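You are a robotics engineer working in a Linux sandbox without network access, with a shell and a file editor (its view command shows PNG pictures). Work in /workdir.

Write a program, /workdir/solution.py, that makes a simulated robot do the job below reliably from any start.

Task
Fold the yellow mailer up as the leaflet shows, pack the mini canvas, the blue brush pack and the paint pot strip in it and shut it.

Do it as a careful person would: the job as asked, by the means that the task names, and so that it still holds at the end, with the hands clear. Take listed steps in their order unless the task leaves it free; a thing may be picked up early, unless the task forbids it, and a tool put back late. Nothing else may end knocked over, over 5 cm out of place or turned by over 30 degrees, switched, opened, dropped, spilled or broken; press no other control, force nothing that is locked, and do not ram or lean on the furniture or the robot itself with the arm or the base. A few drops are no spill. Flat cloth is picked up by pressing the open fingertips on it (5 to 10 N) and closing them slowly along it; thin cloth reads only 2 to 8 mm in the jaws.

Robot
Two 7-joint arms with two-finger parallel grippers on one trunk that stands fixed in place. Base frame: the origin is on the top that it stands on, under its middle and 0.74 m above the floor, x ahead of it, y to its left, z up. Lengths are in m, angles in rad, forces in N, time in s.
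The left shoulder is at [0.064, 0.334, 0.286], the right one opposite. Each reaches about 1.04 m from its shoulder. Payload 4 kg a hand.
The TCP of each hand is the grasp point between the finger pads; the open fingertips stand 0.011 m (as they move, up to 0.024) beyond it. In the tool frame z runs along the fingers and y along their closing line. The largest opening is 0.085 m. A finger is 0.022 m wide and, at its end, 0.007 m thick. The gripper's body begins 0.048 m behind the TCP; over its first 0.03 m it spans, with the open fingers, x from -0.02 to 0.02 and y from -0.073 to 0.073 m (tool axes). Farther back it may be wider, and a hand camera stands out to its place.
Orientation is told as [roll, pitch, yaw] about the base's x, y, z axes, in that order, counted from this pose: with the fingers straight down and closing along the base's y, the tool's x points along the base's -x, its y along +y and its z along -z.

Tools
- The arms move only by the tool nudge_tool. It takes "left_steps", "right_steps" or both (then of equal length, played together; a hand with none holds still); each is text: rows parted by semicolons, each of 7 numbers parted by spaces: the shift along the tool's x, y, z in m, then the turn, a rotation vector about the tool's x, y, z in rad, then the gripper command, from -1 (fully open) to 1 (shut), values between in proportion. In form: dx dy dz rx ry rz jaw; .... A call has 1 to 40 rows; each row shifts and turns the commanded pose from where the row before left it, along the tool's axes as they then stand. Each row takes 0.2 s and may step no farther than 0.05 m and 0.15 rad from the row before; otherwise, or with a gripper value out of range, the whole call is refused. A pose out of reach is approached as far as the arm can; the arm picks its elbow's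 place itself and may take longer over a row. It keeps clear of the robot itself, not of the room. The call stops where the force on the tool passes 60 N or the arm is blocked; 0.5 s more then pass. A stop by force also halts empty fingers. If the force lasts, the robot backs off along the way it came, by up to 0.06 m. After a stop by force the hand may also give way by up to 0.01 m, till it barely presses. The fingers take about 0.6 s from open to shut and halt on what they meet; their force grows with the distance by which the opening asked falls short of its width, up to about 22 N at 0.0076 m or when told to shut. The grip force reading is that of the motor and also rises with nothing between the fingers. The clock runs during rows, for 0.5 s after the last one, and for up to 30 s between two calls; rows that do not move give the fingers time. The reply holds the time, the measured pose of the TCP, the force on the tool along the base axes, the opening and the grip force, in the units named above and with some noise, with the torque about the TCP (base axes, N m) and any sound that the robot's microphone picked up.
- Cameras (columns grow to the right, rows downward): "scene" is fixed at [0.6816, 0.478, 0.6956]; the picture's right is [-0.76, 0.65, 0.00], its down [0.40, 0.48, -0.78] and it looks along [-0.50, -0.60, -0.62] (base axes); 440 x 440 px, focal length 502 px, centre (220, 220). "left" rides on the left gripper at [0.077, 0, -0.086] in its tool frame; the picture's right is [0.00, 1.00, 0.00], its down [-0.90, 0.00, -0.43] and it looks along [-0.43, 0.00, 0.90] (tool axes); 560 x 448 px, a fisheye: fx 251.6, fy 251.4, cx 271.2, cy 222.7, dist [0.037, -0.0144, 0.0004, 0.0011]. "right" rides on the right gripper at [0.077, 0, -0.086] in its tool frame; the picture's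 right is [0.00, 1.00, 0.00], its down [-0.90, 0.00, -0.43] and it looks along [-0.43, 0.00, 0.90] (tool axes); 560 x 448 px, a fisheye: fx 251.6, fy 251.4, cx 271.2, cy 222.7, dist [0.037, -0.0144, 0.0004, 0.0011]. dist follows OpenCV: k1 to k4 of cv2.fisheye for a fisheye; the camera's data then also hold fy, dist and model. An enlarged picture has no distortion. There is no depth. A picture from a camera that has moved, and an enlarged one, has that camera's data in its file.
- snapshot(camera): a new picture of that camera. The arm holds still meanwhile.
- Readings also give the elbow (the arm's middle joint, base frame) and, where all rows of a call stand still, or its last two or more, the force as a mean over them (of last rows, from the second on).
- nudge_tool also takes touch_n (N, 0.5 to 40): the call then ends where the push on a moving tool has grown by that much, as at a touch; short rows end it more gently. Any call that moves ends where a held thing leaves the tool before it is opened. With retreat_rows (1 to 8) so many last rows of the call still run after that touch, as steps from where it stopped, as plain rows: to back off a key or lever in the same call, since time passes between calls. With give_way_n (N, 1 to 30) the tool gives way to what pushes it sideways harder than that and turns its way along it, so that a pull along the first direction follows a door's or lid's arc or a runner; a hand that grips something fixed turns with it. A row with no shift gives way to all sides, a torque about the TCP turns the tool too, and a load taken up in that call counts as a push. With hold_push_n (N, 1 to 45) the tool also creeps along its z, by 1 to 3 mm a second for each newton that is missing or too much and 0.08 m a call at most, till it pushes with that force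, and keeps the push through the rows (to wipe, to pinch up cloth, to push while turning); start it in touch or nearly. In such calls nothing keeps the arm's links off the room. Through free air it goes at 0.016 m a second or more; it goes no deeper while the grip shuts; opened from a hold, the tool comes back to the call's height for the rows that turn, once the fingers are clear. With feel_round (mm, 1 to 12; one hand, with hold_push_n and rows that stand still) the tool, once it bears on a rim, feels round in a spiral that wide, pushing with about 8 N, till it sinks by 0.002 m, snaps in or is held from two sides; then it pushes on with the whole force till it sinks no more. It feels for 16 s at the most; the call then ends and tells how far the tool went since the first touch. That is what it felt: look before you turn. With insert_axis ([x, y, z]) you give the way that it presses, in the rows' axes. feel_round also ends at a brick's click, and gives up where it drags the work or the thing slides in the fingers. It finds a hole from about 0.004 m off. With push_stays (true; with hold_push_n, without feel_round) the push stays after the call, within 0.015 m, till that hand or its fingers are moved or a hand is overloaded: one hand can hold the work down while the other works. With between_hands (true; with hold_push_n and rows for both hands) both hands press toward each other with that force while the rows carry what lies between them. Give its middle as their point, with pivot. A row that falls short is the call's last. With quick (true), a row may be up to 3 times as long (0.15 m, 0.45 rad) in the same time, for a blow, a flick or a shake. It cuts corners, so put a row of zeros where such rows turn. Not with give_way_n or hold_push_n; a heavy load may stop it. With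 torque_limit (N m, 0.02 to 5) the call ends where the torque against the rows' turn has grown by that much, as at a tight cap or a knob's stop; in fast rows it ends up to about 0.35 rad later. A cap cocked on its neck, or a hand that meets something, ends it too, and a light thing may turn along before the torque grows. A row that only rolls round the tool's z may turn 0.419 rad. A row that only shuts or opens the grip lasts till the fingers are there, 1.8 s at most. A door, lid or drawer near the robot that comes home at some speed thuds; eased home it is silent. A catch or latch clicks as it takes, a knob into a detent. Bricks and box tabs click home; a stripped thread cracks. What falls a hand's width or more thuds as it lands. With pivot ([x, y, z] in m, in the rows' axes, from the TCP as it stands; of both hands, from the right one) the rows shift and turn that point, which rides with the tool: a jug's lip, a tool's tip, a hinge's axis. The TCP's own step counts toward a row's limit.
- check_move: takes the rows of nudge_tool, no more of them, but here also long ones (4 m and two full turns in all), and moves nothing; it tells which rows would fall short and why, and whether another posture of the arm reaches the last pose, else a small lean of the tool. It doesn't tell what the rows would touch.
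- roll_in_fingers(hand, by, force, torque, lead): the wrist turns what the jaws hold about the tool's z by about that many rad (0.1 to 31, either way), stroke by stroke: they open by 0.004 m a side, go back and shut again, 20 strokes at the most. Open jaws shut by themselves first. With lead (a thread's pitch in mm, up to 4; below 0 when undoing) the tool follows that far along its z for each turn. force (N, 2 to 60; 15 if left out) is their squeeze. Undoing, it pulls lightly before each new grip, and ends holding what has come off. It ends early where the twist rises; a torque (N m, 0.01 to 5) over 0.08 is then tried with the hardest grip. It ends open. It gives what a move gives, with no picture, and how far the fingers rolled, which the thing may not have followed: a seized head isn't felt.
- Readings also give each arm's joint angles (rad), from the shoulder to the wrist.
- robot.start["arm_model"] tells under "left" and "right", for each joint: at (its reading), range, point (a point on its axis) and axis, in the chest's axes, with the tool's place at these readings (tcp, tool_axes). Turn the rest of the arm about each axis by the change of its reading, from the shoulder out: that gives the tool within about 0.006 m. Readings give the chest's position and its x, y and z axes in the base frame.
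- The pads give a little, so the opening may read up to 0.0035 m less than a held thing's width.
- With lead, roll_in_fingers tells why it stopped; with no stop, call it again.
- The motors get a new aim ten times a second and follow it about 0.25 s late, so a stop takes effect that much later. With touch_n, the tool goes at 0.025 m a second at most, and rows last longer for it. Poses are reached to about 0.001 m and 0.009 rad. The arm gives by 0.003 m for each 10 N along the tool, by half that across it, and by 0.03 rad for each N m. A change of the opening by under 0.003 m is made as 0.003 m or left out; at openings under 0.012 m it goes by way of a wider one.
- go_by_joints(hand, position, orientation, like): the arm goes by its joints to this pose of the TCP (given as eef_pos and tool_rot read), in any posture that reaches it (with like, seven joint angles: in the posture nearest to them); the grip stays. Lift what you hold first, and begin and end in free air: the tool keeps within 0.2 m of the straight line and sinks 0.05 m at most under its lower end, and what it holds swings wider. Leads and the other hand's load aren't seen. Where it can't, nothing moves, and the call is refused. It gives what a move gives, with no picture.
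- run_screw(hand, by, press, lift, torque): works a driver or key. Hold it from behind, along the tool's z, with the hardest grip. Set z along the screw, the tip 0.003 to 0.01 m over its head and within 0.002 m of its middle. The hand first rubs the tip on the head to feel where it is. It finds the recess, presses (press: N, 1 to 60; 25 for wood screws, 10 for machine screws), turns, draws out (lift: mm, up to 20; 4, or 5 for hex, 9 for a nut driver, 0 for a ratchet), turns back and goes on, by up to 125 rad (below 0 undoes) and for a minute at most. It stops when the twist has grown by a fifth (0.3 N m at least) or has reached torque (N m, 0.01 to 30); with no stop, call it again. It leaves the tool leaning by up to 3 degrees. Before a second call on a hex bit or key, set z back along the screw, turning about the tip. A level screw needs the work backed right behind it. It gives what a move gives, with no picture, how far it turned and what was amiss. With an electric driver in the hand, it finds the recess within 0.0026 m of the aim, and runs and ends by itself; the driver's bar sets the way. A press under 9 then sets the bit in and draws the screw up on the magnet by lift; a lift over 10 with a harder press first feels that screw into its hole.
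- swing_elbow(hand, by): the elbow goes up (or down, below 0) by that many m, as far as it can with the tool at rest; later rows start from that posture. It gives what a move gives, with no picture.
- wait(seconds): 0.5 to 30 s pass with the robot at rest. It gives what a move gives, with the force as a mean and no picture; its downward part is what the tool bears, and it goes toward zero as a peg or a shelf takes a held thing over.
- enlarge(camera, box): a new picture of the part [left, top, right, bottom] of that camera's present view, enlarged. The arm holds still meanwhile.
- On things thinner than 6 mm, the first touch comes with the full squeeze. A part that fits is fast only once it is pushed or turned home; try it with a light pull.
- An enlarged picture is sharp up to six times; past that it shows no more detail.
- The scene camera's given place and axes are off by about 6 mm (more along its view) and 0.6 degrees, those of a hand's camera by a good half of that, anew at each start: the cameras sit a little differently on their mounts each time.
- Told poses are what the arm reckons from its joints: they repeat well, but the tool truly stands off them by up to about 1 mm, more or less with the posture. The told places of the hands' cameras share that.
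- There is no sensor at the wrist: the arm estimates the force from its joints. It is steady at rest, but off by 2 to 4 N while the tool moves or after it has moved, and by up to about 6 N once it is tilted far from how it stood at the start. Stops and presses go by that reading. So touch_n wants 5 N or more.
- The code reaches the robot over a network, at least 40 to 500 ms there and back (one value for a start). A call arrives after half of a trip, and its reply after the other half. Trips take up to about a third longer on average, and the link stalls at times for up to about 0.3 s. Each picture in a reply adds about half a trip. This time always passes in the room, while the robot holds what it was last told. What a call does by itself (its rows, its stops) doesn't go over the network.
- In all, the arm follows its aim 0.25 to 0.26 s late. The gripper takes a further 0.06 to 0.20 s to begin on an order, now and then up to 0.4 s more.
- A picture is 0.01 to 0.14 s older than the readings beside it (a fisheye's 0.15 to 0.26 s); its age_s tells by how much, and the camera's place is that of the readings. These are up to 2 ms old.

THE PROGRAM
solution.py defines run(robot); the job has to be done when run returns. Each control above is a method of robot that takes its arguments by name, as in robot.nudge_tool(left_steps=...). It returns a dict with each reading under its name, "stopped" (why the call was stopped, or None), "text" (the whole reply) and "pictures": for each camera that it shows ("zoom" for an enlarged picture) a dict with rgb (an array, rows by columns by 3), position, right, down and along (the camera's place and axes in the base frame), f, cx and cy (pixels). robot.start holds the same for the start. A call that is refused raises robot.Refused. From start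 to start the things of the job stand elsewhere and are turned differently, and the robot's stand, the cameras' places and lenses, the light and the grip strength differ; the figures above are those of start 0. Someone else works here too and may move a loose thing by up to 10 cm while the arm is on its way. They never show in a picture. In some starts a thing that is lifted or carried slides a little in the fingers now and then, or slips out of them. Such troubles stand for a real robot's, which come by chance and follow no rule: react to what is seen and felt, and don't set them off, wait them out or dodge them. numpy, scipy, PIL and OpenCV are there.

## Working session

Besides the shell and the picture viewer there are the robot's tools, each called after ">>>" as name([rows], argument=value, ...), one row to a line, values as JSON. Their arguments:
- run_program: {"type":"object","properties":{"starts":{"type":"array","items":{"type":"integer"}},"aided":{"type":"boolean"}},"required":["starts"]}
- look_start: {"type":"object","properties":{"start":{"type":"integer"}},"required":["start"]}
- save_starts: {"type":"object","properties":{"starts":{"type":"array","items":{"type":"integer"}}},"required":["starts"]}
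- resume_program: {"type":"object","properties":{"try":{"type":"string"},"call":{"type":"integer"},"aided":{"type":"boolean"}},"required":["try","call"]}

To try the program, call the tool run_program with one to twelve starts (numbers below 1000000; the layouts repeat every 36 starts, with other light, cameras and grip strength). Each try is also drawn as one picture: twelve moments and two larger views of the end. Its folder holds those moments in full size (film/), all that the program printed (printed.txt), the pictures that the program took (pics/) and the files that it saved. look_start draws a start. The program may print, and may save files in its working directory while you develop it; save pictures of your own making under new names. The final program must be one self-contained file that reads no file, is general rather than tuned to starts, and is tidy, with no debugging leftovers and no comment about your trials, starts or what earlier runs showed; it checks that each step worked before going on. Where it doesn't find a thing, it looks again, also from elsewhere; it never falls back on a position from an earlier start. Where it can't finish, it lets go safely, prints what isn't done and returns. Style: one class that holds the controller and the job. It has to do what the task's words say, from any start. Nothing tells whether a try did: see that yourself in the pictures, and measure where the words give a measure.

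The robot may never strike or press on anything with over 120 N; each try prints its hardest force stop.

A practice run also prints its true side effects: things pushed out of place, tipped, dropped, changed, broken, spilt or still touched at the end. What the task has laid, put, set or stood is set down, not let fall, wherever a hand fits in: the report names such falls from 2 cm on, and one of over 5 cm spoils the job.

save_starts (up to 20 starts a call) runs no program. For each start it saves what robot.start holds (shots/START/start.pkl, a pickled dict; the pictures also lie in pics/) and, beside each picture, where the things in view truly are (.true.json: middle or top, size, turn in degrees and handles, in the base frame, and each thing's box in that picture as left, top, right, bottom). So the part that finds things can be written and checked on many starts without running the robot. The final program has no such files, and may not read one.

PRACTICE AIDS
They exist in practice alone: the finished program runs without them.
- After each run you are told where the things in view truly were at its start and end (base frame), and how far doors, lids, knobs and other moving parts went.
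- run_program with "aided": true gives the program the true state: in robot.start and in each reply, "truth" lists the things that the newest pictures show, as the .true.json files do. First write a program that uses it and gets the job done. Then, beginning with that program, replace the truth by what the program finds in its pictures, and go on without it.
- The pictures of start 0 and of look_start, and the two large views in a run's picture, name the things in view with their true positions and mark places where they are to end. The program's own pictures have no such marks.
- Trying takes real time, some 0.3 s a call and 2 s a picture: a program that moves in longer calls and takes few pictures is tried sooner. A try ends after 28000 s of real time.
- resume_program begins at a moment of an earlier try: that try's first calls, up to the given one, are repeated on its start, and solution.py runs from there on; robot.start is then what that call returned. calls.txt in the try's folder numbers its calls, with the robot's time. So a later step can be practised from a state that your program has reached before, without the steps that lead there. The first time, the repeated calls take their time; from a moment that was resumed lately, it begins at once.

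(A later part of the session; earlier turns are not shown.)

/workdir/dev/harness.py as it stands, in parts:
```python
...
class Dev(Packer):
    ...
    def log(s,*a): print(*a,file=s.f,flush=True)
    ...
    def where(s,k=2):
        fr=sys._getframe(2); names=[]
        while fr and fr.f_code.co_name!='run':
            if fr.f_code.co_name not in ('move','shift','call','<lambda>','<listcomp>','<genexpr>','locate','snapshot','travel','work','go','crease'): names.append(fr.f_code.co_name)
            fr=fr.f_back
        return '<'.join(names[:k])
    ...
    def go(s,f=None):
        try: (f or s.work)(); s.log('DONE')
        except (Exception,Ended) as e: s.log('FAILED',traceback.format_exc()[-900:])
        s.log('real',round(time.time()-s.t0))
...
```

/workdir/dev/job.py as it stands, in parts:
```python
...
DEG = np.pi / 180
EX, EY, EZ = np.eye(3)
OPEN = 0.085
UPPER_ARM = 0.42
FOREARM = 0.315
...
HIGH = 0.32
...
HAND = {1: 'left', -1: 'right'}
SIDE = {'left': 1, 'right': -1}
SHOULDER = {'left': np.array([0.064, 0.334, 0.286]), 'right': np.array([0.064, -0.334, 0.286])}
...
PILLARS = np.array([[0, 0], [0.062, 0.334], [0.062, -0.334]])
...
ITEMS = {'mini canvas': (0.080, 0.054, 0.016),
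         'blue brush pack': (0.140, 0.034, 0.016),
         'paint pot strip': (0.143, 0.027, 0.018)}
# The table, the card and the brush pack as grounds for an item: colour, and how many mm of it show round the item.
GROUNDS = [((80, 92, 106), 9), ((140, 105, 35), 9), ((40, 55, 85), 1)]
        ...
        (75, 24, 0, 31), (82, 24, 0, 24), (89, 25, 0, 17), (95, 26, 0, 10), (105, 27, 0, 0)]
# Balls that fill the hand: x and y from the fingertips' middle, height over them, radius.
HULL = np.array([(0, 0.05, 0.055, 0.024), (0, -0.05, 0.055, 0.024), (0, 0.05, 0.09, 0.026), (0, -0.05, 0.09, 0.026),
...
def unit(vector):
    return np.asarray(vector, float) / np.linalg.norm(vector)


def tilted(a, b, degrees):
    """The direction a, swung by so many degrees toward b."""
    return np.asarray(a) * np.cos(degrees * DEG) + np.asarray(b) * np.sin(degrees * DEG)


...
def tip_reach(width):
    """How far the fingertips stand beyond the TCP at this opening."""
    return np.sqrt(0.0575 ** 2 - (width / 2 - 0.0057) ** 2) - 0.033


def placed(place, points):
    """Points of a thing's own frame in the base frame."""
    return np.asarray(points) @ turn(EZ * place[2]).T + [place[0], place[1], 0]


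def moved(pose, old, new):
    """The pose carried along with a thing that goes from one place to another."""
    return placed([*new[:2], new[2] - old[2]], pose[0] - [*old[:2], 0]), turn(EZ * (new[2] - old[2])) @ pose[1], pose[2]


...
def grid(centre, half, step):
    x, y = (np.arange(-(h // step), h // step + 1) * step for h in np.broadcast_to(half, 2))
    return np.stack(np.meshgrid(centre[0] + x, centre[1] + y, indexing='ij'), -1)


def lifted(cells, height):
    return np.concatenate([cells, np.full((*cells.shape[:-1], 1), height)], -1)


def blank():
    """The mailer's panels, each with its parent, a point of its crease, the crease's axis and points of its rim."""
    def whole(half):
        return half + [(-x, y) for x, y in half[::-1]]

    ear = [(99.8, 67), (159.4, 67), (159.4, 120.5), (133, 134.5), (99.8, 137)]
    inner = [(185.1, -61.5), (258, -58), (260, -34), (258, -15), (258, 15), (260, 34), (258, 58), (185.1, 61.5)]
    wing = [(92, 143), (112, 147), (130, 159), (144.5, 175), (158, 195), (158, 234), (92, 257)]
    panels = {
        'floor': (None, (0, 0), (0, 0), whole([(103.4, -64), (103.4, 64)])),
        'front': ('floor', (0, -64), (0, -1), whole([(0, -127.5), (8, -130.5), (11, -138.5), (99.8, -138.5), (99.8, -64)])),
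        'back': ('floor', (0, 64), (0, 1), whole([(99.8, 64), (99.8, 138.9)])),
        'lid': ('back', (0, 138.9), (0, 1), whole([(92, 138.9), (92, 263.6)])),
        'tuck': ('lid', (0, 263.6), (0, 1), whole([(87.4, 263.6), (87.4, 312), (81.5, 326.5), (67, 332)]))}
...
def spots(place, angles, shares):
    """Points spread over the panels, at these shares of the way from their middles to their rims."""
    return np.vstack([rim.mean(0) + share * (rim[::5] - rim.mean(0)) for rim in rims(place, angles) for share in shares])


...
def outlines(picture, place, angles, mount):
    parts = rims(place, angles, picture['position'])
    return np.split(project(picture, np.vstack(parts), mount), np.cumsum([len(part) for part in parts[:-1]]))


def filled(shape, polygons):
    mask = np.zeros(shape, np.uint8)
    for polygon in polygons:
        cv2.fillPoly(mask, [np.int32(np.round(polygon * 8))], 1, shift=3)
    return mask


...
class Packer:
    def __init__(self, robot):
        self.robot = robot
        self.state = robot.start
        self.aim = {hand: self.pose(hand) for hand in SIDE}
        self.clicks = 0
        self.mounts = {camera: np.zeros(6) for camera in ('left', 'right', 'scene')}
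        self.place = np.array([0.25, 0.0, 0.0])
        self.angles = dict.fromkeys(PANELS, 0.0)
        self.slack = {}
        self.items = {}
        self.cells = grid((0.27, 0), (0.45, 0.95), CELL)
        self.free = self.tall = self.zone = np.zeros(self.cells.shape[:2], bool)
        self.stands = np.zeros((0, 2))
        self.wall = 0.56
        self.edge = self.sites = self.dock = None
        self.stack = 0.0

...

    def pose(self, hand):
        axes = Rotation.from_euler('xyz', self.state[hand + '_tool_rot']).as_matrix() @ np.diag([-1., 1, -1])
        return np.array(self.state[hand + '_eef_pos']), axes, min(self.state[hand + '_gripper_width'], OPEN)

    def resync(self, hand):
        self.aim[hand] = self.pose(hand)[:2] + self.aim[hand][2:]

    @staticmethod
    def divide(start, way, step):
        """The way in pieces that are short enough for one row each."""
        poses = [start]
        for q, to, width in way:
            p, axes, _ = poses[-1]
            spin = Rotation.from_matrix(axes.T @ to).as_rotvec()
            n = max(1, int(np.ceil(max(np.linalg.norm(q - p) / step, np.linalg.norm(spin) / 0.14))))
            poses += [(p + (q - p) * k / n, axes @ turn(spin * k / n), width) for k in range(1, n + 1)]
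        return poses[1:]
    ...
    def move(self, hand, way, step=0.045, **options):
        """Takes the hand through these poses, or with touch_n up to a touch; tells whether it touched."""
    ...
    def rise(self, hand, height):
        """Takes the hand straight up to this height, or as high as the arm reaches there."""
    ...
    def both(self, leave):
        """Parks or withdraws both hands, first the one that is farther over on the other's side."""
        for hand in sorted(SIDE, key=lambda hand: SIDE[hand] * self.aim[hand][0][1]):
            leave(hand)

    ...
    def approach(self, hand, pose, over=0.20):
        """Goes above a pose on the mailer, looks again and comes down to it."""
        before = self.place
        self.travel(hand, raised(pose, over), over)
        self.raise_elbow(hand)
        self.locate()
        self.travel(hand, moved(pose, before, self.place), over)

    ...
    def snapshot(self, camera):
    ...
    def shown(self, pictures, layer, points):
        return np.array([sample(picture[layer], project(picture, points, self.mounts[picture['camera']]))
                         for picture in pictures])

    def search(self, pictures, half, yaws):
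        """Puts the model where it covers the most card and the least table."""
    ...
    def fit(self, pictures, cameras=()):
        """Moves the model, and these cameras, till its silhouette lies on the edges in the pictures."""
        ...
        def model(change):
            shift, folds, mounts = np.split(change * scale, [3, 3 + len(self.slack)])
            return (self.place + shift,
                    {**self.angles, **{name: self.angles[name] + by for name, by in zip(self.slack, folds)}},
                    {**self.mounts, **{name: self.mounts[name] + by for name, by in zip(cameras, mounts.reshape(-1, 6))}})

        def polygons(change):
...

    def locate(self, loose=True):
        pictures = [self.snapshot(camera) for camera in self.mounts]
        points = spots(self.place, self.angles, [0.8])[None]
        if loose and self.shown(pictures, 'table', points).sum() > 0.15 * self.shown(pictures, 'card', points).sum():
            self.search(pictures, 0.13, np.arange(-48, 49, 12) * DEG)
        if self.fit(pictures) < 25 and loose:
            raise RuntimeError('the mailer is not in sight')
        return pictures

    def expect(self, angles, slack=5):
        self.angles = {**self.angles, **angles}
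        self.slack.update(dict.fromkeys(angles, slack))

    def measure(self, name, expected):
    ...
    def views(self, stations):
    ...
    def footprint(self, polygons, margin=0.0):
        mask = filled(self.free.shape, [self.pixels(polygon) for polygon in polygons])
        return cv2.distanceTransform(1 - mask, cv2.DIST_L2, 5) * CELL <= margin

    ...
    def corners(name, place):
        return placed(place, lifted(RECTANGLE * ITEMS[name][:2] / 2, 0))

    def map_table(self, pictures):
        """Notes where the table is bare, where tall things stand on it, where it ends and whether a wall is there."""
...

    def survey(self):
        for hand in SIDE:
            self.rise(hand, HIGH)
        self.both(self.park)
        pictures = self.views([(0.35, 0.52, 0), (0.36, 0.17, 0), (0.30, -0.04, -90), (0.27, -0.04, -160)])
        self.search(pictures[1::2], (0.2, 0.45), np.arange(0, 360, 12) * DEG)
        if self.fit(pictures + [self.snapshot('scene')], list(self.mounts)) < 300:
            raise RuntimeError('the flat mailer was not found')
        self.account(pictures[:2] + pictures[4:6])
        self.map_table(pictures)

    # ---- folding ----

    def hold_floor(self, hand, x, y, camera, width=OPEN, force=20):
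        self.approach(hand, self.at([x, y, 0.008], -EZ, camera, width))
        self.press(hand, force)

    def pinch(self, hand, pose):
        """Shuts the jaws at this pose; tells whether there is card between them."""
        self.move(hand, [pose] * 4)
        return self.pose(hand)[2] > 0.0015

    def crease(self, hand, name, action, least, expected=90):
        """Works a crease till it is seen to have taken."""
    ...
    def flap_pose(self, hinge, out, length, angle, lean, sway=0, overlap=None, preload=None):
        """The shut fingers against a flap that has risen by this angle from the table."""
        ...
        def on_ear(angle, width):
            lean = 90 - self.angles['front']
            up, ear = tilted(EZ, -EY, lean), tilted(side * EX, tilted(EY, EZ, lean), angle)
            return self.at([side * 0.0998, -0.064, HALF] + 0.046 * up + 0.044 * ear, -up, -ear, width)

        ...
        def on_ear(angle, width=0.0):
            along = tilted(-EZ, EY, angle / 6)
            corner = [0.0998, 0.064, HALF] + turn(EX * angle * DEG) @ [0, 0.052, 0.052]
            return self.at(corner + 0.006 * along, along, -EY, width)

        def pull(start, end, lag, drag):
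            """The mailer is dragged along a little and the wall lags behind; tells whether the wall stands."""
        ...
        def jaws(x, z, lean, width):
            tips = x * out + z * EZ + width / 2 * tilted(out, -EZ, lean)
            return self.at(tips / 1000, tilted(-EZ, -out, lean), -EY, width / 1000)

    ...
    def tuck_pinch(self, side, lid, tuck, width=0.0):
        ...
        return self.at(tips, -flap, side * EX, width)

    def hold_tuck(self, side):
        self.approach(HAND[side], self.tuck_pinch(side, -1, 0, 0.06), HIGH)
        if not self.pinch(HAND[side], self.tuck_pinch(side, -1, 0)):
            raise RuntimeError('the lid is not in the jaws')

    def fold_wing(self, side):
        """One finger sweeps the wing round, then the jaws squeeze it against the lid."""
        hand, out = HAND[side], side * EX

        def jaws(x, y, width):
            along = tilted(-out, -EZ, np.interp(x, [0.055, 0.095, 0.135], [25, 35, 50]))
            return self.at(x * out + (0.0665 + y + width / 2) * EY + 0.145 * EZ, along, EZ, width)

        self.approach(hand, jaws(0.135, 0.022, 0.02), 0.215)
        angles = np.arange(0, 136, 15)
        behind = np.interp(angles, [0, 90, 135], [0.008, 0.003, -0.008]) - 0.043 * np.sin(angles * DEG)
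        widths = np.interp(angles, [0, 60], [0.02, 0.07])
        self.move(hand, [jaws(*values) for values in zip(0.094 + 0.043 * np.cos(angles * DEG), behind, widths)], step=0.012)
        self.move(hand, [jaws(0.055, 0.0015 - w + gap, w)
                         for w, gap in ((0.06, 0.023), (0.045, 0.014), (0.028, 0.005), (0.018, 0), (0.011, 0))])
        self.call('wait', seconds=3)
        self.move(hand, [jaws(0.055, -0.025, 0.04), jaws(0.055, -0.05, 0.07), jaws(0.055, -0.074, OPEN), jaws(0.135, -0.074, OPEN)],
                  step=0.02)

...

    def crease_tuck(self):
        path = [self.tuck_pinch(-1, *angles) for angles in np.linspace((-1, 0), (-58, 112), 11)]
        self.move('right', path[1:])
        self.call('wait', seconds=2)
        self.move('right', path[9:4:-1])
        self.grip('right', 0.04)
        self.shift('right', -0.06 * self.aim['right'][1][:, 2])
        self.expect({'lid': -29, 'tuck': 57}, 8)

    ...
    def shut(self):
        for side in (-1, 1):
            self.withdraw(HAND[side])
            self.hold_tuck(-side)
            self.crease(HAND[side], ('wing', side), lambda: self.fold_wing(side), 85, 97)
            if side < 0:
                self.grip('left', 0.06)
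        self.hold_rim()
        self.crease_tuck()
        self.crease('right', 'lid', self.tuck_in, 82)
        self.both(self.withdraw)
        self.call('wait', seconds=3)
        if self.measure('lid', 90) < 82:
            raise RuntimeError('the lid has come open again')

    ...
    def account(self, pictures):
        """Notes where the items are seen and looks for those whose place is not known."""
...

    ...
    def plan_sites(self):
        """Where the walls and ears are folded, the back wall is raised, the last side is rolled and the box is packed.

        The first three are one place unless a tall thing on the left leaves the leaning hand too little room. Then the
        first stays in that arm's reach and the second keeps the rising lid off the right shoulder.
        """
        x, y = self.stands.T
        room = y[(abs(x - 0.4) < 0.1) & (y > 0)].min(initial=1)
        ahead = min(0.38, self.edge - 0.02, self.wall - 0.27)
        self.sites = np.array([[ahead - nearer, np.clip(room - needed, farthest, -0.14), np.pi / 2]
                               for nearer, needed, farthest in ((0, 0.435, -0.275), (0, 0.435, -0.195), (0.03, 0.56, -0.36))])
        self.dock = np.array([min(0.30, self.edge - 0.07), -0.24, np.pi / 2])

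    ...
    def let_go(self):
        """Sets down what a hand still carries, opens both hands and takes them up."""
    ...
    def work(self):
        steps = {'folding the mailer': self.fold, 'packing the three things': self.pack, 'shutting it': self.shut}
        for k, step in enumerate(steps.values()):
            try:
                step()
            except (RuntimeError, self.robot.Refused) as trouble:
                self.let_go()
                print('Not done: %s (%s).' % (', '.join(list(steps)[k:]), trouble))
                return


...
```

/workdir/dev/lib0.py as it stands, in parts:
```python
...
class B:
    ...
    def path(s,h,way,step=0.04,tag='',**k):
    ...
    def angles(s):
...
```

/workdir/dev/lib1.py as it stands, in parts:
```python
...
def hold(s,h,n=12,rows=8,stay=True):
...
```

```bash
cd /workdir; python - <<'E'
s=open('dev/job.py').read()
def rep(old,new):
    global s
    assert s.count(old)==1,(s.count(old),old)
    s=s.replace(old,new)
def block(a,b,new):
    rep(s[s.index(a):s.index(b)],new)

block('    def locate(self','    def expect(self','''    def locate(self, loose=True):
        """Fits the model to new pictures of all cameras; a loose mailer that is not there is sought, ever more widely."""
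        for wide in (False, True):
            pictures = [self.snapshot(camera) for camera in self.mounts]
            points = spots(self.place, self.angles, [0.8])[None]
            table, card = (self.shown(pictures, layer, points).sum() for layer in ('table', 'card'))
            if wide or loose and table > 0.15 * card:
                self.search(pictures, 0.3 if wide else 0.13, np.arange(-48, 49, 12) * DEG)
            if self.fit(pictures) >= 25 or not loose:
                return pictures
        raise RuntimeError('the mailer is not in sight')

''')
block('    def survey(self','    # ---- folding','''    def survey(self):
        """Finds the flat mailer, sets the cameras right by its outline, finds the items and maps the table."""
        for hand in SIDE:
            self.rise(hand, HIGH)
        self.both(self.park)
        for aside in (0, 0.08):
            pictures = self.views([(x, y + aside, yaw) for x, y, yaw in STATIONS])
            self.search(pictures[1::2], (0.2, 0.45), np.arange(0, 360, 12) * DEG)
            if self.fit(pictures + [self.snapshot('scene')], list(self.mounts)) >= 300:
                self.account(pictures[:2] + pictures[4:6])
                return self.map_table(pictures)
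            self.mounts = dict.fromkeys(self.mounts, np.zeros(6))
        raise RuntimeError('the flat mailer was not found')

''')
rep("# The table, the card and the brush pack as grounds","# Where the left hand looks over the table from, mirrored for the right one: x, y and the yaw in degrees.\nSTATIONS = [(0.35, 0.52, 0), (0.36, 0.17, 0), (0.30, -0.04, -90), (0.27, -0.04, -160)]\n# The table, the card and the brush pack as grounds")
rep("self.mounts = {camera: np.zeros(6) for camera in ('left', 'right', 'scene')}","self.mounts = dict.fromkeys(('left', 'right', 'scene'), np.zeros(6))")
block('    def hold_tuck(self','    def fold_wing(self','''    def hold_tuck(self, side, angles=(-1, 0)):
        self.approach(HAND[side], self.tuck_pinch(side, *angles, 0.06), HIGH)
        if not self.pinch(HAND[side], self.tuck_pinch(side, *angles)):
            raise RuntimeError('the lid is not in the jaws')

''')
rep('''    def crease_tuck(self):
''','''    def crease_tuck(self):
        """Bends the lid back and the tuck flap forward at once; takes hold of the flap again if it has let go."""
        if self.aim['right'][2] > 0:
            self.hold_tuck(-1, (self.angles['lid'], self.angles['tuck']))
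''')
rep('''        self.crease_tuck()
''','''        self.crease('right', 'tuck', self.crease_tuck, 30, 57)
''')
rep("except (RuntimeError, self.robot.Refused) as trouble:\n                self.let_go()","except (RuntimeError, ValueError, self.robot.Refused) as trouble:\n                self.let_go()")
open('dev/job.py','w').write(s)
E
awk 'length>120{print FNR": "length": "$0}' dev/job.py
```

```text
43: 123: ROLL = [(190, 90, 45, 83), (158, 120, 45, 83), (124, 132, 45, 83), (88, 134, 45, 83), (64, 127, 45, 83), (50, 115, 45, 83),
44: 123:         (38, 93, 32, 82), (36.5, 66, 15, 73), (44, 46.5, 0, 62), (53.4, 34, 0, 52.6), (61.5, 27, 0, 44.5), (68, 25, 0, 38),
119: 124:         'front': ('floor', (0, -64), (0, -1), whole([(0, -127.5), (8, -130.5), (11, -138.5), (99.8, -138.5), (99.8, -64)])),
156: 121:     return np.vstack([rim.mean(0) + share * (rim[::5] - rim.mean(0)) for rim in rims(place, angles) for share in shares])
352: 121:         """The wrist's distance and bearing from the shoulder, the height, the hand's yaw from that bearing, its lean."""
488: 121:                 scores.append((self.shown(pictures, 'card', points) - self.shown(pictures, 'table', points)).sum((0, 2)))
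501: 122:                     {**self.mounts, **{name: self.mounts[name] + by for name, by in zip(cameras, mounts.reshape(-1, 6))}})
523: 121:             inside = filled(picture['tone'].shape, outlines(picture, self.place, angles, self.mounts[picture['camera']]))
528: 122:         """Fits the model to new pictures of all cameras; a loose mailer that is not there is sought, ever more widely."""
607: 125:         covered = self.footprint(rims(self.place, self.angles) + [self.corners(*item) for item in self.items.items()], 0.025)
681: 132:         self.move(hand, [self.flap_pose(hinge, out, length, a, 0, sway) for a in (start, 10, 20, 30, 40) if a >= start], step=0.007)
754: 127:             if self.pinch('left', on_ear(start)) and (pull(start, 72, 13, 0.0065) or pull(72, 93, 6, 0) or pull(85, 95, 7, 0)):
876: 124:         self.move(hand, [jaws(*values) for values in zip(0.094 + 0.043 * np.cos(angles * DEG), behind, widths)], step=0.012)
880: 132:         self.move(hand, [jaws(0.055, -0.025, 0.04), jaws(0.055, -0.05, 0.07), jaws(0.055, -0.074, OPEN), jaws(0.135, -0.074, OPEN)],
943: 130:         columns = np.vstack([self.cells[::2, ::2][self.tall[::2, ::2]], grid((min(self.wall, 0.66) - 0.02, 0), (0, 0.9), 0.02)[0],
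944: 121:                              *(pillar + 0.046 * tilted(EX, EY, a)[:2] for pillar in PILLARS for a in range(0, 360, 20))])
948: 126:         return cKDTree(np.vstack([*(lifted(columns, z) for z in np.arange(0, 0.28, 0.03)), card[card[:, 2] > 0.01], *others]))
960: 124:         """Grows as the pose comes near the arm's limits, near other things or behind the robot, where nothing is mapped."""
963: 135:         bent_back = ((wrist - SHOULDER[hand]) @ pose[1][:, 2] - (stretch ** 2 + FOREARM ** 2 - UPPER_ARM ** 2) / 2 / FOREARM) / stretch
971: 123:         """A low way round the obstacles to above the pose, over the table if it can; else a high one near the shoulder."""
999: 124:         return tips - tip_reach(width) * axes[:, 2], axes, min(width + (0.016 if base else 0.03) + abs(skew) * 0.0005, OPEN)
1112: 121:         """Carries the item round the lid to the middle of the box; tells whether it was set down there and lies well."""
1115: 129:             return moved((hold[0] + EZ * self.stack, *hold[1:]), np.zeros(3), np.r_[placed(self.place, [0, -0.002, 0])[:2], yaw])
1203: 126:                                for nearer, needed, farthest in ((0, 0.435, -0.275), (0, 0.435, -0.195), (0.03, 0.56, -0.36))])
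1240: 128:             return [rim for a, b in zip(route, route[1:]) for place in np.linspace(a, b, 8) for rim in rims(place, self.angles)]
```

```bash
cd /workdir; python - <<'E'
s=open('dev/job.py').read()
def rep(old,new):
    global s
    assert s.count(old)==1,(s.count(old),old)
    s=s.replace(old,new)
def block(a,b,new):
    rep(s[s.index(a):s.index(b)],new)
block("ROLL = [","# Balls that fill","""ROLL = [(190, 90, 45, 83), (158, 120, 45, 83), (124, 132, 45, 83), (88, 134, 45, 83), (64, 127, 45, 83),
        (50, 115, 45, 83), (38, 93, 32, 82), (36.5, 66, 15, 73), (44, 46.5, 0, 62), (53.4, 34, 0, 52.6),
        (61.5, 27, 0, 44.5), (68, 25, 0, 38), (75, 24, 0, 31), (82, 24, 0, 24), (89, 25, 0, 17), (95, 26, 0, 10),
        (105, 27, 0, 0)]
""")
rep("""        'front': ('floor', (0, -64), (0, -1), whole([(0, -127.5), (8, -130.5), (11, -138.5), (99.8, -138.5), (99.8, -64)])),
""","""        'front': ('floor', (0, -64), (0, -1), whole(front)),
""")
rep("    ear = [(99.8, 67)","    front = [(0, -127.5), (8, -130.5), (11, -138.5), (99.8, -138.5), (99.8, -64)]\n    ear = [(99.8, 67)")
rep("""    return np.vstack([rim.mean(0) + share * (rim[::5] - rim.mean(0)) for rim in rims(place, angles) for share in shares])
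""","""    return np.vstack([rim.mean(0) + share * (rim[::5] - rim.mean(0))
                      for rim in rims(place, angles) for share in shares])
""")
rep("the height, the hand's yaw from that bearing, its lean.","the height, the yaw from that bearing, the lean.")
rep("""                scores.append((self.shown(pictures, 'card', points) - self.shown(pictures, 'table', points)).sum((0, 2)))
""","""                card, table = (self.shown(pictures, layer, points) for layer in ('card', 'table'))
                scores.append((card - table).sum((0, 2)))
""")
rep("""            return (self.place + shift,
                    {**self.angles, **{name: self.angles[name] + by for name, by in zip(self.slack, folds)}},
                    {**self.mounts, **{name: self.mounts[name] + by for name, by in zip(cameras, mounts.reshape(-1, 6))}})
""","""            angles = {name: self.angles[name] + by for name, by in zip(self.slack, folds)}
            mounts = {name: self.mounts[name] + by for name, by in zip(cameras, mounts.reshape(-1, 6))}
            return self.place + shift, {**self.angles, **angles}, {**self.mounts, **mounts}
""")
rep("""            inside = filled(picture['tone'].shape, outlines(picture, self.place, angles, self.mounts[picture['camera']]))
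            total += np.where(inside, picture['table'], picture['card']).sum()
""","""            polygons = outlines(picture, self.place, angles, self.mounts[picture['camera']])
            total += np.where(filled(picture['tone'].shape, polygons), picture['table'], picture['card']).sum()
""")
rep("Fits the model to new pictures of all cameras; a loose mailer that is not there is sought, ever more widely.","Fits the model to new pictures of all cameras; a loose mailer that is not there is sought round about.")
rep("""        covered = self.footprint(rims(self.place, self.angles) + [self.corners(*item) for item in self.items.items()], 0.025)
""","""        things = rims(self.place, self.angles) + [self.corners(*item) for item in self.items.items()]
        covered = self.footprint(things, 0.025)
""")
rep("""        self.move(hand, [self.flap_pose(hinge, out, length, a, 0, sway) for a in (start, 10, 20, 30, 40) if a >= start], step=0.007)
""","""        self.move(hand, [self.flap_pose(hinge, out, length, a, 0, sway) for a in (start, 10, 20, 30, 40) if a >= start],
                  step=0.007)
""")
rep("""            if self.pinch('left', on_ear(start)) and (pull(start, 72, 13, 0.0065) or pull(72, 93, 6, 0) or pull(85, 95, 7, 0)):
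                return
""","""            pulls = (start, 72, 13, 0.0065), (72, 93, 6, 0), (85, 95, 7, 0)
            if self.pinch('left', on_ear(start)) and any(pull(*values) for values in pulls):
                return
""")
rep("""        self.move(hand, [jaws(*values) for values in zip(0.094 + 0.043 * np.cos(angles * DEG), behind, widths)], step=0.012)
""","""        beside = 0.094 + 0.043 * np.cos(angles * DEG)
        self.move(hand, [jaws(*values) for values in zip(beside, behind, widths)], step=0.012)
""")
rep("""        self.move(hand, [jaws(0.055, -0.025, 0.04), jaws(0.055, -0.05, 0.07), jaws(0.055, -0.074, OPEN), jaws(0.135, -0.074, OPEN)],
                  step=0.02)
""","""        self.move(hand, [jaws(0.055, -0.025, 0.04), jaws(0.055, -0.05, 0.07), jaws(0.055, -0.074, OPEN),
                         jaws(0.135, -0.074, OPEN)], step=0.02)
""")
block("        columns = np.vstack([self.cells","    @staticmethod\n    def intrusion","""        wall = grid((min(self.wall, 0.66) - 0.02, 0), (0, 0.9), 0.02)[0]
        pillars = [pillar + 0.046 * tilted(EX, EY, a)[:2] for pillar in PILLARS for a in range(0, 360, 20)]
        ground = np.vstack([self.cells[::2, ::2][self.tall[::2, ::2]], wall, *pillars])
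        columns = [lifted(ground, z) for z in np.arange(0, 0.28, 0.03)]
        card = spots(self.place, self.angles, [0.3, 0.65, 1])
        others = [placed(place, lifted(grid((0, 0), np.array(ITEMS[other][:2]) / 2, 0.0065), 0.01).reshape(-1, 3))
                  for other, place in self.items.items() if other != name]
        return cKDTree(np.vstack([*columns, card[card[:, 2] > 0.01], *others]))

""")
rep("Grows as the pose comes near the arm's limits, near other things or behind the robot, where nothing is mapped.","Grows as the pose nears the arm's limits, other things or the unseen room behind the robot.")
rep("""        bent_back = ((wrist - SHOULDER[hand]) @ pose[1][:, 2] - (stretch ** 2 + FOREARM ** 2 - UPPER_ARM ** 2) / 2 / FOREARM) / stretch
""","""        straight = (stretch ** 2 + FOREARM ** 2 - UPPER_ARM ** 2) / (2 * FOREARM * stretch)
        bent_back = unit(wrist - SHOULDER[hand]) @ pose[1][:, 2] - straight
""")
rep("A low way round the obstacles to above the pose, over the table if it can; else a high one near the shoulder.","A low way round the obstacles to above the pose, best over the table; else a high one near the shoulder.")
rep("""        return tips - tip_reach(width) * axes[:, 2], axes, min(width + (0.016 if base else 0.03) + abs(skew) * 0.0005, OPEN)
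""","""        opening = width + (0.016 if base else 0.03) + abs(skew) * 0.0005
        return tips - tip_reach(width) * axes[:, 2], axes, min(opening, OPEN)
""")
rep("Carries the item round the lid to the middle of the box; tells whether it was set down there and lies well.","Carries the item round the lid into the box; tells whether it was set down there and lies well.")
rep("""            return moved((hold[0] + EZ * self.stack, *hold[1:]), np.zeros(3), np.r_[placed(self.place, [0, -0.002, 0])[:2], yaw])
""","""            middle = np.r_[placed(self.place, [0, -0.002, 0])[:2], yaw]
            return moved((hold[0] + EZ * self.stack, *hold[1:]), np.zeros(3), middle)
""")
block("        self.sites = np.array([[ahead - nearer","        self.dock = np.array(","""        self.sites = np.array([[ahead, np.clip(room - 0.435, -0.275, -0.14), np.pi / 2],
                               [ahead, np.clip(room - 0.435, -0.195, -0.14), np.pi / 2],
                               [ahead - 0.03, np.clip(room - 0.56, -0.36, -0.14), np.pi / 2]])
""")
rep("""            return [rim for a, b in zip(route, route[1:]) for place in np.linspace(a, b, 8) for rim in rims(place, self.angles)]
""","""            places = np.vstack([np.linspace(a, b, 8) for a, b in zip(route, route[1:])])
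            return [rim for place in places for rim in rims(place, self.angles)]
""")
open('dev/job.py','w').write(s)
E
awk 'length>120{print FNR": "length": "$0}' dev/job.py; cat > /tmp/e.py <<'E'
import sys,os; sys.path.insert(0,'/workdir/dev'); os.makedirs('/tmp/repx',exist_ok=True); os.chdir('/tmp/repx')
from harness import *
s=Dev(None,sys.argv[1],10000); s.go(); os.system('tail -8 log.txt | cut -c1-200')
E
python /tmp/e.py 068_start190
```

```text
  File "/workdir/dev/job.py", line 293, in call
    reply = getattr(self.robot, name)(**arguments)
  File "/workdir/dev/harness.py", line 43, in f
    if nm!=name: raise Ended('replay differs at %d: %s, was %s'%(s.i,name,nm))
                 ^^^^^^^^^^^^^^^^^^^^^^^^^^^^^^^^^^^^^^^^^^^^^^^^^^^^^^^^^^^^^
harness.Ended: replay differs at 433: snapshot, was nudge_tool

real 80
```

```bash
cd /workdir; mkdir -p dev/v69; cp dev/job.py dev/v69/job.py; cp dev/wrapper.py solution.py
```

```text
(no output)
```

>>> run_program(starts=[209,210,213,220,221,222,229,230,231,233,237,240], aided=true)

```text
start 209: the program ran to its end; ended at 620 s after 323 calls; force stops 0; side effects: none; picture: runs/069_start209/film.png
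truly, at the start (base frame, m): yellow mailer middle [0.283, -0.069, 0.002], turned 115.0 degrees; mini canvas middle [0.016, 0.223, 0.008], turned 10.0 degrees; yellow mailer inside top [0.28, -0.071, 0.003], turned 115.0 degrees; blue brush pack middle [0.155, -0.568, 0.008], turned -159.0 degrees; paint pot strip middle [0.172, 0.319, 0.009], turned 88.0 degrees; yellow mailer front wall middle [0.375, -0.026, 0.002], turned to 0.0 degrees (shut 90.0, open 0.0); yellow mailer right front ear middle [0.319, 0.09, 0.002], turned to -0.0 degrees (shut 90.0, open 0.0); yellow mailer left inner wall middle [0.378, -0.27, 0.002], turned to 0.0 degrees (shut 90.0, open 0.0); yellow mailer left wall top middle [0.361, -0.234, 0.002], turned to 0.0 degrees (shut 90.0, open 0.0); yellow mailer left front ear middle [0.429, -0.143, 0.002], turned to -0.0 degrees (shut 90.0, open 0.0); yellow mailer left outer wall middle [0.344, -0.197, 0.002], turned to -0.0 degrees (shut 90.0, open 0.0); yellow mailer right outer wall middle [0.223, 0.058, 0.002], turned to -0.0 degrees (shut 90.0, open 0.0); yellow mailer right wall top middle [0.205, 0.095, 0.002], turned to 0.0 degrees (shut 90.0, open 0.0); yellow mailer right inner wall middle [0.188, 0.131, 0.002], turned to 0.0 degrees (shut 90.0, open 0.0); yellow mailer left back ear middle [0.248, -0.229, 0.002], turned to 0.0 degrees (shut 90.0, open 0.0); yellow mailer back wall middle [0.191, -0.113, 0.002], turned to -0.0 degrees (shut 90.0, open 0.0)
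truly, at the end (base frame, m): yellow mailer middle [0.301, -0.239, 0.002], turned 90.0 degrees; mini canvas middle [0.016, 0.223, 0.008], turned 10.0 degrees; yellow mailer inside top [0.297, -0.239, 0.003], turned 90.0 degrees; blue brush pack middle [0.155, -0.568, 0.008], turned -159.0 degrees; paint pot strip middle [0.172, 0.319, 0.009], turned 88.0 degrees; yellow mailer left lid wing middle [0.236, -0.36, 0.139], turned to 0.2 degrees (shut 90.0, open 0.0); yellow mailer left wall top middle [0.301, -0.34, 0.077], turned to 90.8 degrees (shut 90.0, open 0.0); yellow mailer tuck flap middle [0.235, -0.239, 0.235], turned to 0.0 degrees (shut 90.0, open 0.0); yellow mailer left outer wall middle [0.301, -0.343, 0.039], turned to 89.6 degrees (shut 90.0, open 0.0); yellow mailer left inner wall middle [0.301, -0.336, 0.039], turned to 88.7 degrees (shut 90.0, open 0.0); yellow mailer left back ear middle [0.266, -0.34, 0.038], turned to 89.6 degrees (shut 90.0, open 0.0); yellow mailer lid middle [0.236, -0.239, 0.139], turned to -0.1 degrees (shut 90.0, open 0.0); yellow mailer front wall middle [0.365, -0.239, 0.039], turned to 90.4 degrees (shut 90.0, open 0.0); canvas ledge middle [0.206, 0.735, 0.011], turned 0.0 degrees; yellow mailer back wall middle [0.237, -0.239, 0.039], turned to 89.5 degrees (shut 90.0, open 0.0); easel head rail middle [0.206, 0.81, 0.007], turned 180.0 degrees
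truly, parts that move: yellow mailer front wall turns from 90 (shut) to 0 (open) degrees: 0 at the start, 0 to 145.7 on the way, 90.4 at the end; yellow mailer right front ear turns from 90 (shut) to 0 (open) degrees: -0 at the start, -25.2 to 156.3 on the way, 89.6 at the end; yellow mailer left inner wall turns from 90 (shut) to 0 (open) degrees: 0 at the start, 0 to 109.4 on the way, 88.7 at the end; yellow mailer left wall top turns from 90 (shut) to 0 (open) degrees: 0 at the start, 0 to 91.6 on the way, 90.8 at the end; yellow mailer left front ear turns from 90 (shut) to 0 (open) degrees: -0 at the start, -25.2 to 155.9 on the way, 89.6 at the end; yellow mailer left outer wall turns from 90 (shut) to 0 (open) degrees: -0 at the start, -0 to 90.6 on the way, 89.6 at the end; yellow mailer right outer wall turns from 90 (shut) to 0 (open) degrees: -0 at the start, -0 to 90.4 on the way, 89.6 at the end; yellow mailer right wall top turns from 90 (shut) to 0 (open) degrees: 0 at the start, 0 to 90.5 on the way, 90.3 at the end

start 210: the program ran to its end; ended at 868 s after 487 calls; force stops 0; side effects: none; picture: runs/069_start210/film.png
truly, at the start (base frame, m): yellow mailer middle [0.201, -0.171, 0.002], turned 71.0 degrees; mini canvas middle [0.06, 0.161, 0.008], turned -119.0 degrees; yellow mailer inside top [0.197, -0.169, 0.003], turned 71.0 degrees; blue brush pack middle [0.324, -0.505, 0.008], turned 75.0 degrees; paint pot strip middle [0.294, 0.168, 0.009], turned -70.0 degrees; yellow mailer right front ear middle [0.337, -0.08, 0.002], turned to -0.0 degrees (shut 90.0, open 0.0); yellow mailer right outer wall middle [0.246, -0.037, 0.002], turned to -0.0 degrees (shut 90.0, open 0.0); yellow mailer right wall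 top middle [0.259, 0.002, 0.002], turned to 0.0 degrees (shut 90.0, open 0.0); yellow mailer right inner wall middle [0.272, 0.04, 0.002], turned to 0.0 degrees (shut 90.0, open 0.0); yellow mailer front wall middle [0.297, -0.203, 0.002], turned to 0.0 degrees (shut 90.0, open 0.0); yellow mailer right back ear middle [0.147, -0.017, 0.002], turned to 0.0 degrees (shut 90.0, open 0.0); yellow mailer left front ear middle [0.255, -0.325, 0.002], turned to -0.0 degrees (shut 90.0, open 0.0); yellow mailer back wall middle [0.105, -0.138, 0.002], turned to -0.0 degrees (shut 90.0, open 0.0)
truly, at the end (base frame, m): yellow mailer middle [0.295, -0.24, 0.002], turned 91.0 degrees; yellow mailer left wall top middle [0.296, -0.34, 0.077], turned to 90.9 degrees (shut 90.0, open 0.0); yellow mailer right wall top middle [0.294, -0.14, 0.077], turned to 90.6 degrees (shut 90.0, open 0.0); yellow mailer left outer wall middle [0.296, -0.344, 0.039], turned to 89.6 degrees (shut 90.0, open 0.0); yellow mailer right outer wall middle [0.294, -0.137, 0.039], turned to 89.6 degrees (shut 90.0, open 0.0); yellow mailer left lid wing middle [0.295, -0.329, 0.046], turned to 97.5 degrees (shut 90.0, open 0.0); yellow mailer right lid wing middle [0.293, -0.151, 0.046], turned to 96.4 degrees (shut 90.0, open 0.0); yellow mailer left inner wall middle [0.296, -0.337, 0.039], turned to 88.6 degrees (shut 90.0, open 0.0); yellow mailer right inner wall middle [0.294, -0.144, 0.039], turned to 88.9 degrees (shut 90.0, open 0.0); yellow mailer lid middle [0.295, -0.24, 0.074], turned to 91.2 degrees (shut 90.0, open 0.0); yellow mailer front wall middle [0.359, -0.24, 0.039], turned to 89.4 degrees (shut 90.0, open 0.0); yellow mailer tuck flap middle [0.356, -0.24, 0.038], turned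 to 88.4 degrees (shut 90.0, open 0.0); yellow mailer back wall middle [0.232, -0.241, 0.039], turned to 90.9 degrees (shut 90.0, open 0.0)
truly, parts that move: yellow mailer right front ear turns from 90 (shut) to 0 (open) degrees: -0 at the start, -26.5 to 156.7 on the way, 89.7 at the end; yellow mailer right outer wall turns from 90 (shut) to 0 (open) degrees: -0 at the start, -0 to 90.4 on the way, 89.6 at the end; yellow mailer right wall top turns from 90 (shut) to 0 (open) degrees: 0 at the start, 0 to 91.8 on the way, 90.6 at the end; yellow mailer right inner wall turns from 90 (shut) to 0 (open) degrees: 0 at the start, 0 to 110 on the way, 88.9 at the end; yellow mailer front wall turns from 90 (shut) to 0 (open) degrees: 0 at the start, 0 to 146.1 on the way, 89.4 at the end; yellow mailer right back ear turns from 90 (shut) to 0 (open) degrees: 0 at the start, 0 to 164.2 on the way, 89.6 at the end; yellow mailer left front ear turns from 90 (shut) to 0 (open) degrees: -0 at the start, -26.5 to 156 on the way, 89.6 at the end; yellow mailer back wall turns from 90 (shut) to 0 (open) degrees: -0 at the start, -0 to 90.9 on the way, 90.9 at the end

start 213: the program ran to its end; ended at 1027 s after 523 calls; force stops 0; side effects: none; picture: runs/069_start213/film.png
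truly, at the start (base frame, m): yellow mailer middle [0.163, -0.17, 0.002], turned -88.0 degrees; mini canvas middle [0.348, -0.404, 0.008], turned 148.0 degrees; yellow mailer inside top [0.167, -0.169, 0.003], turned -88.0 degrees; blue brush pack middle [0.215, 0.231, 0.008], turned 123.0 degrees; paint pot strip middle [0.07, -0.551, 0.009], turned -44.0 degrees; yellow mailer tuck flap middle [0.461, -0.16, 0.002], turned to -0.0 degrees (shut 90.0, open 0.0); yellow mailer left lid wing middle [0.361, -0.043, 0.002], turned to 0.0 degrees (shut 90.0, open 0.0); yellow mailer right lid wing middle [0.369, -0.283, 0.002], turned to 0.0 degrees (shut 90.0, open 0.0); yellow mailer lid middle [0.365, -0.163, 0.002], turned to -0.0 degrees (shut 90.0, open 0.0); yellow mailer right back ear middle [0.268, -0.295, 0.002], turned to 0.0 degrees (shut 90.0, open 0.0); leaflet middle [0.435, 0.295, 0.133], turned -86.0 degrees; yellow mailer right inner wall middle [0.171, -0.392, 0.002], turned to 0.0 degrees (shut 90.0, open 0.0); yellow mailer left back ear middle [0.259, -0.037, 0.002], turned to 0.0 degrees (shut 90.0, open 0.0); yellow mailer right wall top middle [0.169, -0.351, 0.002], turned to 0.0 degrees (shut 90.0, open 0.0); yellow mailer back wall middle [0.265, -0.166, 0.002], turned to -0.0 degrees (shut 90.0, open 0.0); yellow mailer right outer wall middle [0.168, -0.31, 0.002], turned to -0.0 degrees (shut 90.0, open 0.0)
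truly, at the end (base frame, m): yellow mailer middle [0.281, -0.248, 0.002], turned 103.0 degrees; mini canvas middle [0.283, -0.246, 0.011], turned -167.0 degrees; yellow mailer inside top [0.277, -0.249, 0.003], turned 103.0 degrees; blue brush pack middle [0.287, -0.235, 0.027], turned 98.0 degrees; paint pot strip middle [0.284, -0.25, 0.044], turned 103.0 degrees; yellow mailer tuck flap middle [0.172, -0.272, 0.215], turned to 56.7 degrees (shut 90.0, open 0.0); yellow mailer right lid wing middle [0.191, -0.178, 0.145], turned to 99.2 degrees (shut 90.0, open 0.0); yellow mailer lid middle [0.187, -0.269, 0.131], turned to -28.9 degrees (shut 90.0, open 0.0); yellow mailer left lid wing middle [0.23, -0.349, 0.145], turned to 98.1 degrees (shut 90.0, open 0.0); yellow mailer right wall top middle [0.259, -0.15, 0.077], turned to 90.5 degrees (shut 90.0, open 0.0); yellow mailer right outer wall middle [0.258, -0.147, 0.039], turned to 89.6 degrees (shut 90.0, open 0.0); yellow mailer right inner wall middle [0.259, -0.154, 0.04], turned to 89.0 degrees (shut 90.0, open 0.0); yellow mailer back wall middle [0.218, -0.262, 0.039], turned to 89.2 degrees (shut 90.0, open 0.0); yellow mailer left wall top middle [0.302, -0.346, 0.076], turned to 92.9 degrees (shut 90.0, open 0.0); yellow mailer front wall middle [0.343, -0.234, 0.039], turned to 89.6 degrees (shut 90.0, open 0.0); yellow mailer left back ear middle [0.268, -0.353, 0.038], turned to 89.6 degrees (shut 90.0, open 0.0)
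truly, parts that move: yellow mailer tuck flap turns from 90 (shut) to 0 (open) degrees: -0 at the start, -0 to 111.5 on the way, 56.7 at the end; yellow mailer left lid wing turns from 90 (shut) to 0 (open) degrees: 0 at the start, 0 to 172 on the way, 98.1 at the end; yellow mailer right lid wing turns from 90 (shut) to 0 (open) degrees: 0 at the start, 0 to 170.5 on the way, 99.2 at the end; yellow mailer lid turns from 90 (shut) to 0 (open) degrees: -0 at the start, -53.6 to 0.2 on the way, -28.9 at the end; yellow mailer right back ear turns from 90 (shut) to 0 (open) degrees: 0 at the start, 0 to 165.7 on the way, 89.6 at the end; yellow mailer right inner wall turns from 90 (shut) to 0 (open) degrees: 0 at the start, 0 to 108.2 on the way, 89 at the end; yellow mailer left back ear turns from 90 (shut) to 0 (open) degrees: 0 at the start, 0 to 165.9 on the way, 89.6 at the end; yellow mailer right wall top turns from 90 (shut) to 0 (open) degrees: 0 at the start, -0.1 to 91.4 on the way, 90.5 at the end

start 220: the program ran to its end; ended at 839 s after 434 calls; force stops 0; side effects: none; picture: runs/069_start220/film.png
truly, at the start (base frame, m): yellow mailer middle [0.157, 0.109, 0.002], turned -95.0 degrees; mini canvas middle [0.431, -0.129, 0.008], turned -9.0 degrees; yellow mailer inside top [0.161, 0.108, 0.003], turned -95.0 degrees; blue brush pack middle [0.212, 0.65, 0.008], turned -137.0 degrees; paint pot strip middle [0.07, -0.23, 0.009], turned 178.0 degrees; leaflet middle [0.5, 0.615, 0.133], turned -93.0 degrees; yellow mailer right lid wing middle [0.348, -0.028, 0.002], turned to 0.0 degrees (shut 90.0, open 0.0); yellow mailer lid middle [0.358, 0.092, 0.002], turned to -0.0 degrees (shut 90.0, open 0.0); yellow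 mailer tuck flap middle [0.453, 0.084, 0.002], turned to -0.0 degrees (shut 90.0, open 0.0); yellow mailer right back ear middle [0.246, -0.028, 0.002], turned to 0.0 degrees (shut 90.0, open 0.0); yellow mailer back wall middle [0.258, 0.1, 0.002], turned to -0.0 degrees (shut 90.0, open 0.0); yellow mailer left lid wing middle [0.368, 0.212, 0.002], turned to 0.0 degrees (shut 90.0, open 0.0); yellow mailer right outer wall middle [0.145, -0.032, 0.002], turned to -0.0 degrees (shut 90.0, open 0.0); yellow mailer right wall top middle [0.142, -0.072, 0.002], turned to 0.0 degrees (shut 90.0, open 0.0); yellow mailer right inner wall middle [0.138, -0.113, 0.002], turned to 0.0 degrees (shut 90.0, open 0.0); yellow mailer left back ear middle [0.267, 0.229, 0.002], turned to 0.0 degrees (shut 90.0, open 0.0)
truly, at the end (base frame, m): yellow mailer middle [0.195, -0.194, 0.002], turned 85.0 degrees; mini canvas middle [0.304, -0.24, 0.008], turned -1.0 degrees; yellow mailer inside top [0.191, -0.193, 0.003], turned 85.0 degrees; blue brush pack middle [0.212, 0.65, 0.008], turned -137.0 degrees; paint pot strip middle [0.466, 0.32, 0.009], turned 76.0 degrees; yellow mailer tuck flap middle [0.13, -0.188, 0.235], turned to 0.0 degrees (shut 90.0, open 0.0); yellow mailer left lid wing middle [0.121, -0.308, 0.139], turned to 0.2 degrees (shut 90.0, open 0.0); yellow mailer lid middle [0.131, -0.188, 0.139], turned to 0.0 degrees (shut 90.0, open 0.0); yellow mailer left wall top middle [0.187, -0.293, 0.077], turned to 90.5 degrees (shut 90.0, open 0.0); yellow mailer left inner wall middle [0.187, -0.29, 0.04], turned to 88.9 degrees (shut 90.0, open 0.0); yellow mailer left outer wall middle [0.187, -0.297, 0.039], turned to 89.6 degrees (shut 90.0, open 0.0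); yellow mailer left front ear middle [0.221, -0.296, 0.037], turned to 89.6 degrees (shut 90.0, open 0.0); yellow mailer right lid wing middle [0.141, -0.068, 0.139], turned to 0.2 degrees (shut 90.0, open 0.0); yellow mailer front wall middle [0.258, -0.199, 0.039], turned to 90.9 degrees (shut 90.0, open 0.0); yellow mailer back wall middle [0.131, -0.188, 0.039], turned to 89.7 degrees (shut 90.0, open 0.0); yellow mailer right wall top middle [0.203, -0.094, 0.076], turned to 91.8 degrees (shut 90.0, open 0.0)
truly, parts that move: yellow mailer right lid wing turns from 90 (shut) to 0 (open) degrees: 0 at the start, 0 to 0.2 on the way, 0.2 at the end; yellow mailer lid turns from 90 (shut) to 0 (open) degrees: -0 at the start, -0.1 to 0.6 on the way, 0 at the end; yellow mailer tuck flap turns from 90 (shut) to 0 (open) degrees: -0 at the start, -0 to -0 on the way, 0 at the end; yellow mailer right back ear turns from 90 (shut) to 0 (open) degrees: 0 at the start, 0 to 163.4 on the way, 89.6 at the end; yellow mailer back wall turns from 90 (shut) to 0 (open) degrees: -0 at the start, -0.9 to 89.7 on the way, 89.7 at the end; yellow mailer left lid wing turns from 90 (shut) to 0 (open) degrees: 0 at the start, 0 to 0.3 on the way, 0.2 at the end; yellow mailer right outer wall turns from 90 (shut) to 0 (open) degrees: -0 at the start, -0.1 to 92.2 on the way, 89.6 at the end; yellow mailer right wall top turns from 90 (shut) to 0 (open) degrees: 0 at the start, 0 to 92.3 on the way, 91.8 at the end

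start 221: the program ran to its end; ended at 1132 s after 592 calls; force stops 0; side effects: none; picture: runs/069_start221/film.png
truly, at the start (base frame, m): yellow mailer middle [0.192, 0.169, 0.002], turned -92.0 degrees; mini canvas middle [0.23, -0.153, 0.008], turned -129.0 degrees; yellow mailer inside top [0.196, 0.169, 0.003], turned -92.0 degrees; blue brush pack middle [0.221, 0.527, 0.008], turned 21.0 degrees; paint pot strip middle [0.042, -0.153, 0.009], turned -147.0 degrees; leaflet middle [0.473, 0.593, 0.133], turned -101.0 degrees; yellow mailer right lid wing middle [0.389, 0.041, 0.002], turned to 0.0 degrees (shut 90.0, open 0.0); yellow mailer right back ear middle [0.287, 0.036, 0.002], turned to 0.0 degrees (shut 90.0, open 0.0); yellow mailer lid middle [0.393, 0.161, 0.002], turned to -0.0 degrees (shut 90.0, open 0.0); yellow mailer back wall middle [0.293, 0.165, 0.002], turned to -0.0 degrees (shut 90.0, open 0.0); yellow mailer tuck flap middle [0.489, 0.158, 0.002], turned to -0.0 degrees (shut 90.0, open 0.0); yellow mailer right outer wall middle [0.187, 0.028, 0.002], turned to -0.0 degrees (shut 90.0, open 0.0); yellow mailer right wall top middle [0.185, -0.013, 0.002], turned to 0.0 degrees (shut 90.0, open 0.0); yellow mailer right inner wall middle [0.184, -0.053, 0.002], turned to 0.0 degrees (shut 90.0, open 0.0); yellow mailer left lid wing middle [0.398, 0.282, 0.002], turned to 0.0 degrees (shut 90.0, open 0.0); yellow mailer left back ear middle [0.297, 0.294, 0.002], turned to 0.0 degrees (shut 90.0, open 0.0)
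truly, at the end (base frame, m): yellow mailer right wall top middle [0.292, -0.141, 0.077], turned to 90.7 degrees (shut 90.0, open 0.0); yellow mailer left wall top middle [0.293, -0.342, 0.077], turned to 89.6 degrees (shut 90.0, open 0.0); leaflet middle [0.463, -0.77, 0.133], turned -90.0 degrees; yellow mailer right outer wall middle [0.292, -0.138, 0.039], turned to 89.6 degrees (shut 90.0, open 0.0); yellow mailer left outer wall middle [0.293, -0.345, 0.039], turned to 89.6 degrees (shut 90.0, open 0.0); yellow mailer right lid wing middle [0.291, -0.153, 0.046], turned to 97.1 degrees (shut 90.0, open 0.0); yellow mailer right inner wall middle [0.292, -0.145, 0.039], turned to 88.8 degrees (shut 90.0, open 0.0); yellow mailer left lid wing middle [0.291, -0.331, 0.046], turned to 96.2 degrees (shut 90.0, open 0.0); yellow mailer left inner wall middle [0.293, -0.338, 0.04], turned to 89.9 degrees (shut 90.0, open 0.0); yellow mailer lid middle [0.292, -0.242, 0.074], turned to 91.3 degrees (shut 90.0, open 0.0); yellow mailer front wall middle [0.357, -0.242, 0.039], turned to 89.5 degrees (shut 90.0, open 0.0); canvas ledge middle [0.144, -0.685, 0.011], turned -180.0 degrees; yellow mailer back wall middle [0.229, -0.242, 0.039], turned to 90.9 degrees (shut 90.0, open 0.0); easel head rail middle [0.144, -0.76, 0.007], turned 0.0 degrees
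truly, parts that move: yellow mailer right lid wing turns from 90 (shut) to 0 (open) degrees: 0 at the start, 0 to 169.3 on the way, 97.1 at the end; yellow mailer right back ear turns from 90 (shut) to 0 (open) degrees: 0 at the start, 0 to 164.8 on the way, 89.6 at the end; yellow mailer lid turns from 90 (shut) to 0 (open) degrees: -0 at the start, -53.6 to 91.3 on the way, 91.3 at the end; yellow mailer back wall turns from 90 (shut) to 0 (open) degrees: -0 at the start, -0 to 90.9 on the way, 90.9 at the end; yellow mailer tuck flap turns from 90 (shut) to 0 (open) degrees: -0 at the start, -0.5 to 111.5 on the way, 88.4 at the end; yellow mailer right outer wall turns from 90 (shut) to 0 (open) degrees: -0 at the start, -0 to 90.4 on the way, 89.6 at the end; yellow mailer right wall top turns from 90 (shut) to 0 (open) degrees: 0 at the start, -0.1 to 92.1 on the way, 90.7 at the end; yellow mailer right inner wall turns from 90 (shut) to 0 (open) degrees: 0 at the start, 0 to 110.3 on the way, 88.8 at the end

start 222: the program ran to its end; ended at 1027 s after 542 calls; force stops 0; side effects: none; picture: runs/069_start222/film.png
truly, at the start (base frame, m): yellow mailer middle [0.179, 0.148, 0.002], turned -115.0 degrees; mini canvas middle [0.085, -0.186, 0.008], turned -38.0 degrees; yellow mailer inside top [0.183, 0.147, 0.003], turned -115.0 degrees; blue brush pack middle [0.095, 0.701, 0.008], turned -152.0 degrees; paint pot strip middle [0.21, -0.187, 0.009], turned 110.0 degrees; leaflet middle [0.394, 0.645, 0.133], turned -103.0 degrees; yellow mailer lid middle [0.362, 0.064, 0.002], turned to -0.0 degrees (shut 90.0, open 0.0); yellow mailer tuck flap middle [0.45, 0.023, 0.002], turned to -0.0 degrees (shut 90.0, open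 0.0); yellow mailer right lid wing middle [0.312, -0.046, 0.002], turned to 0.0 degrees (shut 90.0, open 0.0); yellow mailer back wall middle [0.272, 0.106, 0.002], turned to -0.0 degrees (shut 90.0, open 0.0); yellow mailer right back ear middle [0.216, -0.011, 0.002], turned to 0.0 degrees (shut 90.0, open 0.0); yellow mailer left lid wing middle [0.413, 0.173, 0.002], turned to 0.0 degrees (shut 90.0, open 0.0); yellow mailer left back ear middle [0.325, 0.223, 0.002], turned to 0.0 degrees (shut 90.0, open 0.0); yellow mailer right outer wall middle [0.12, 0.02, 0.002], turned to -0.0 degrees (shut 90.0, open 0.0); yellow mailer right wall top middle [0.103, -0.017, 0.002], turned to 0.0 degrees (shut 90.0, open 0.0); yellow mailer left inner wall middle [0.273, 0.35, 0.002], turned to 0.0 degrees (shut 90.0, open 0.0)
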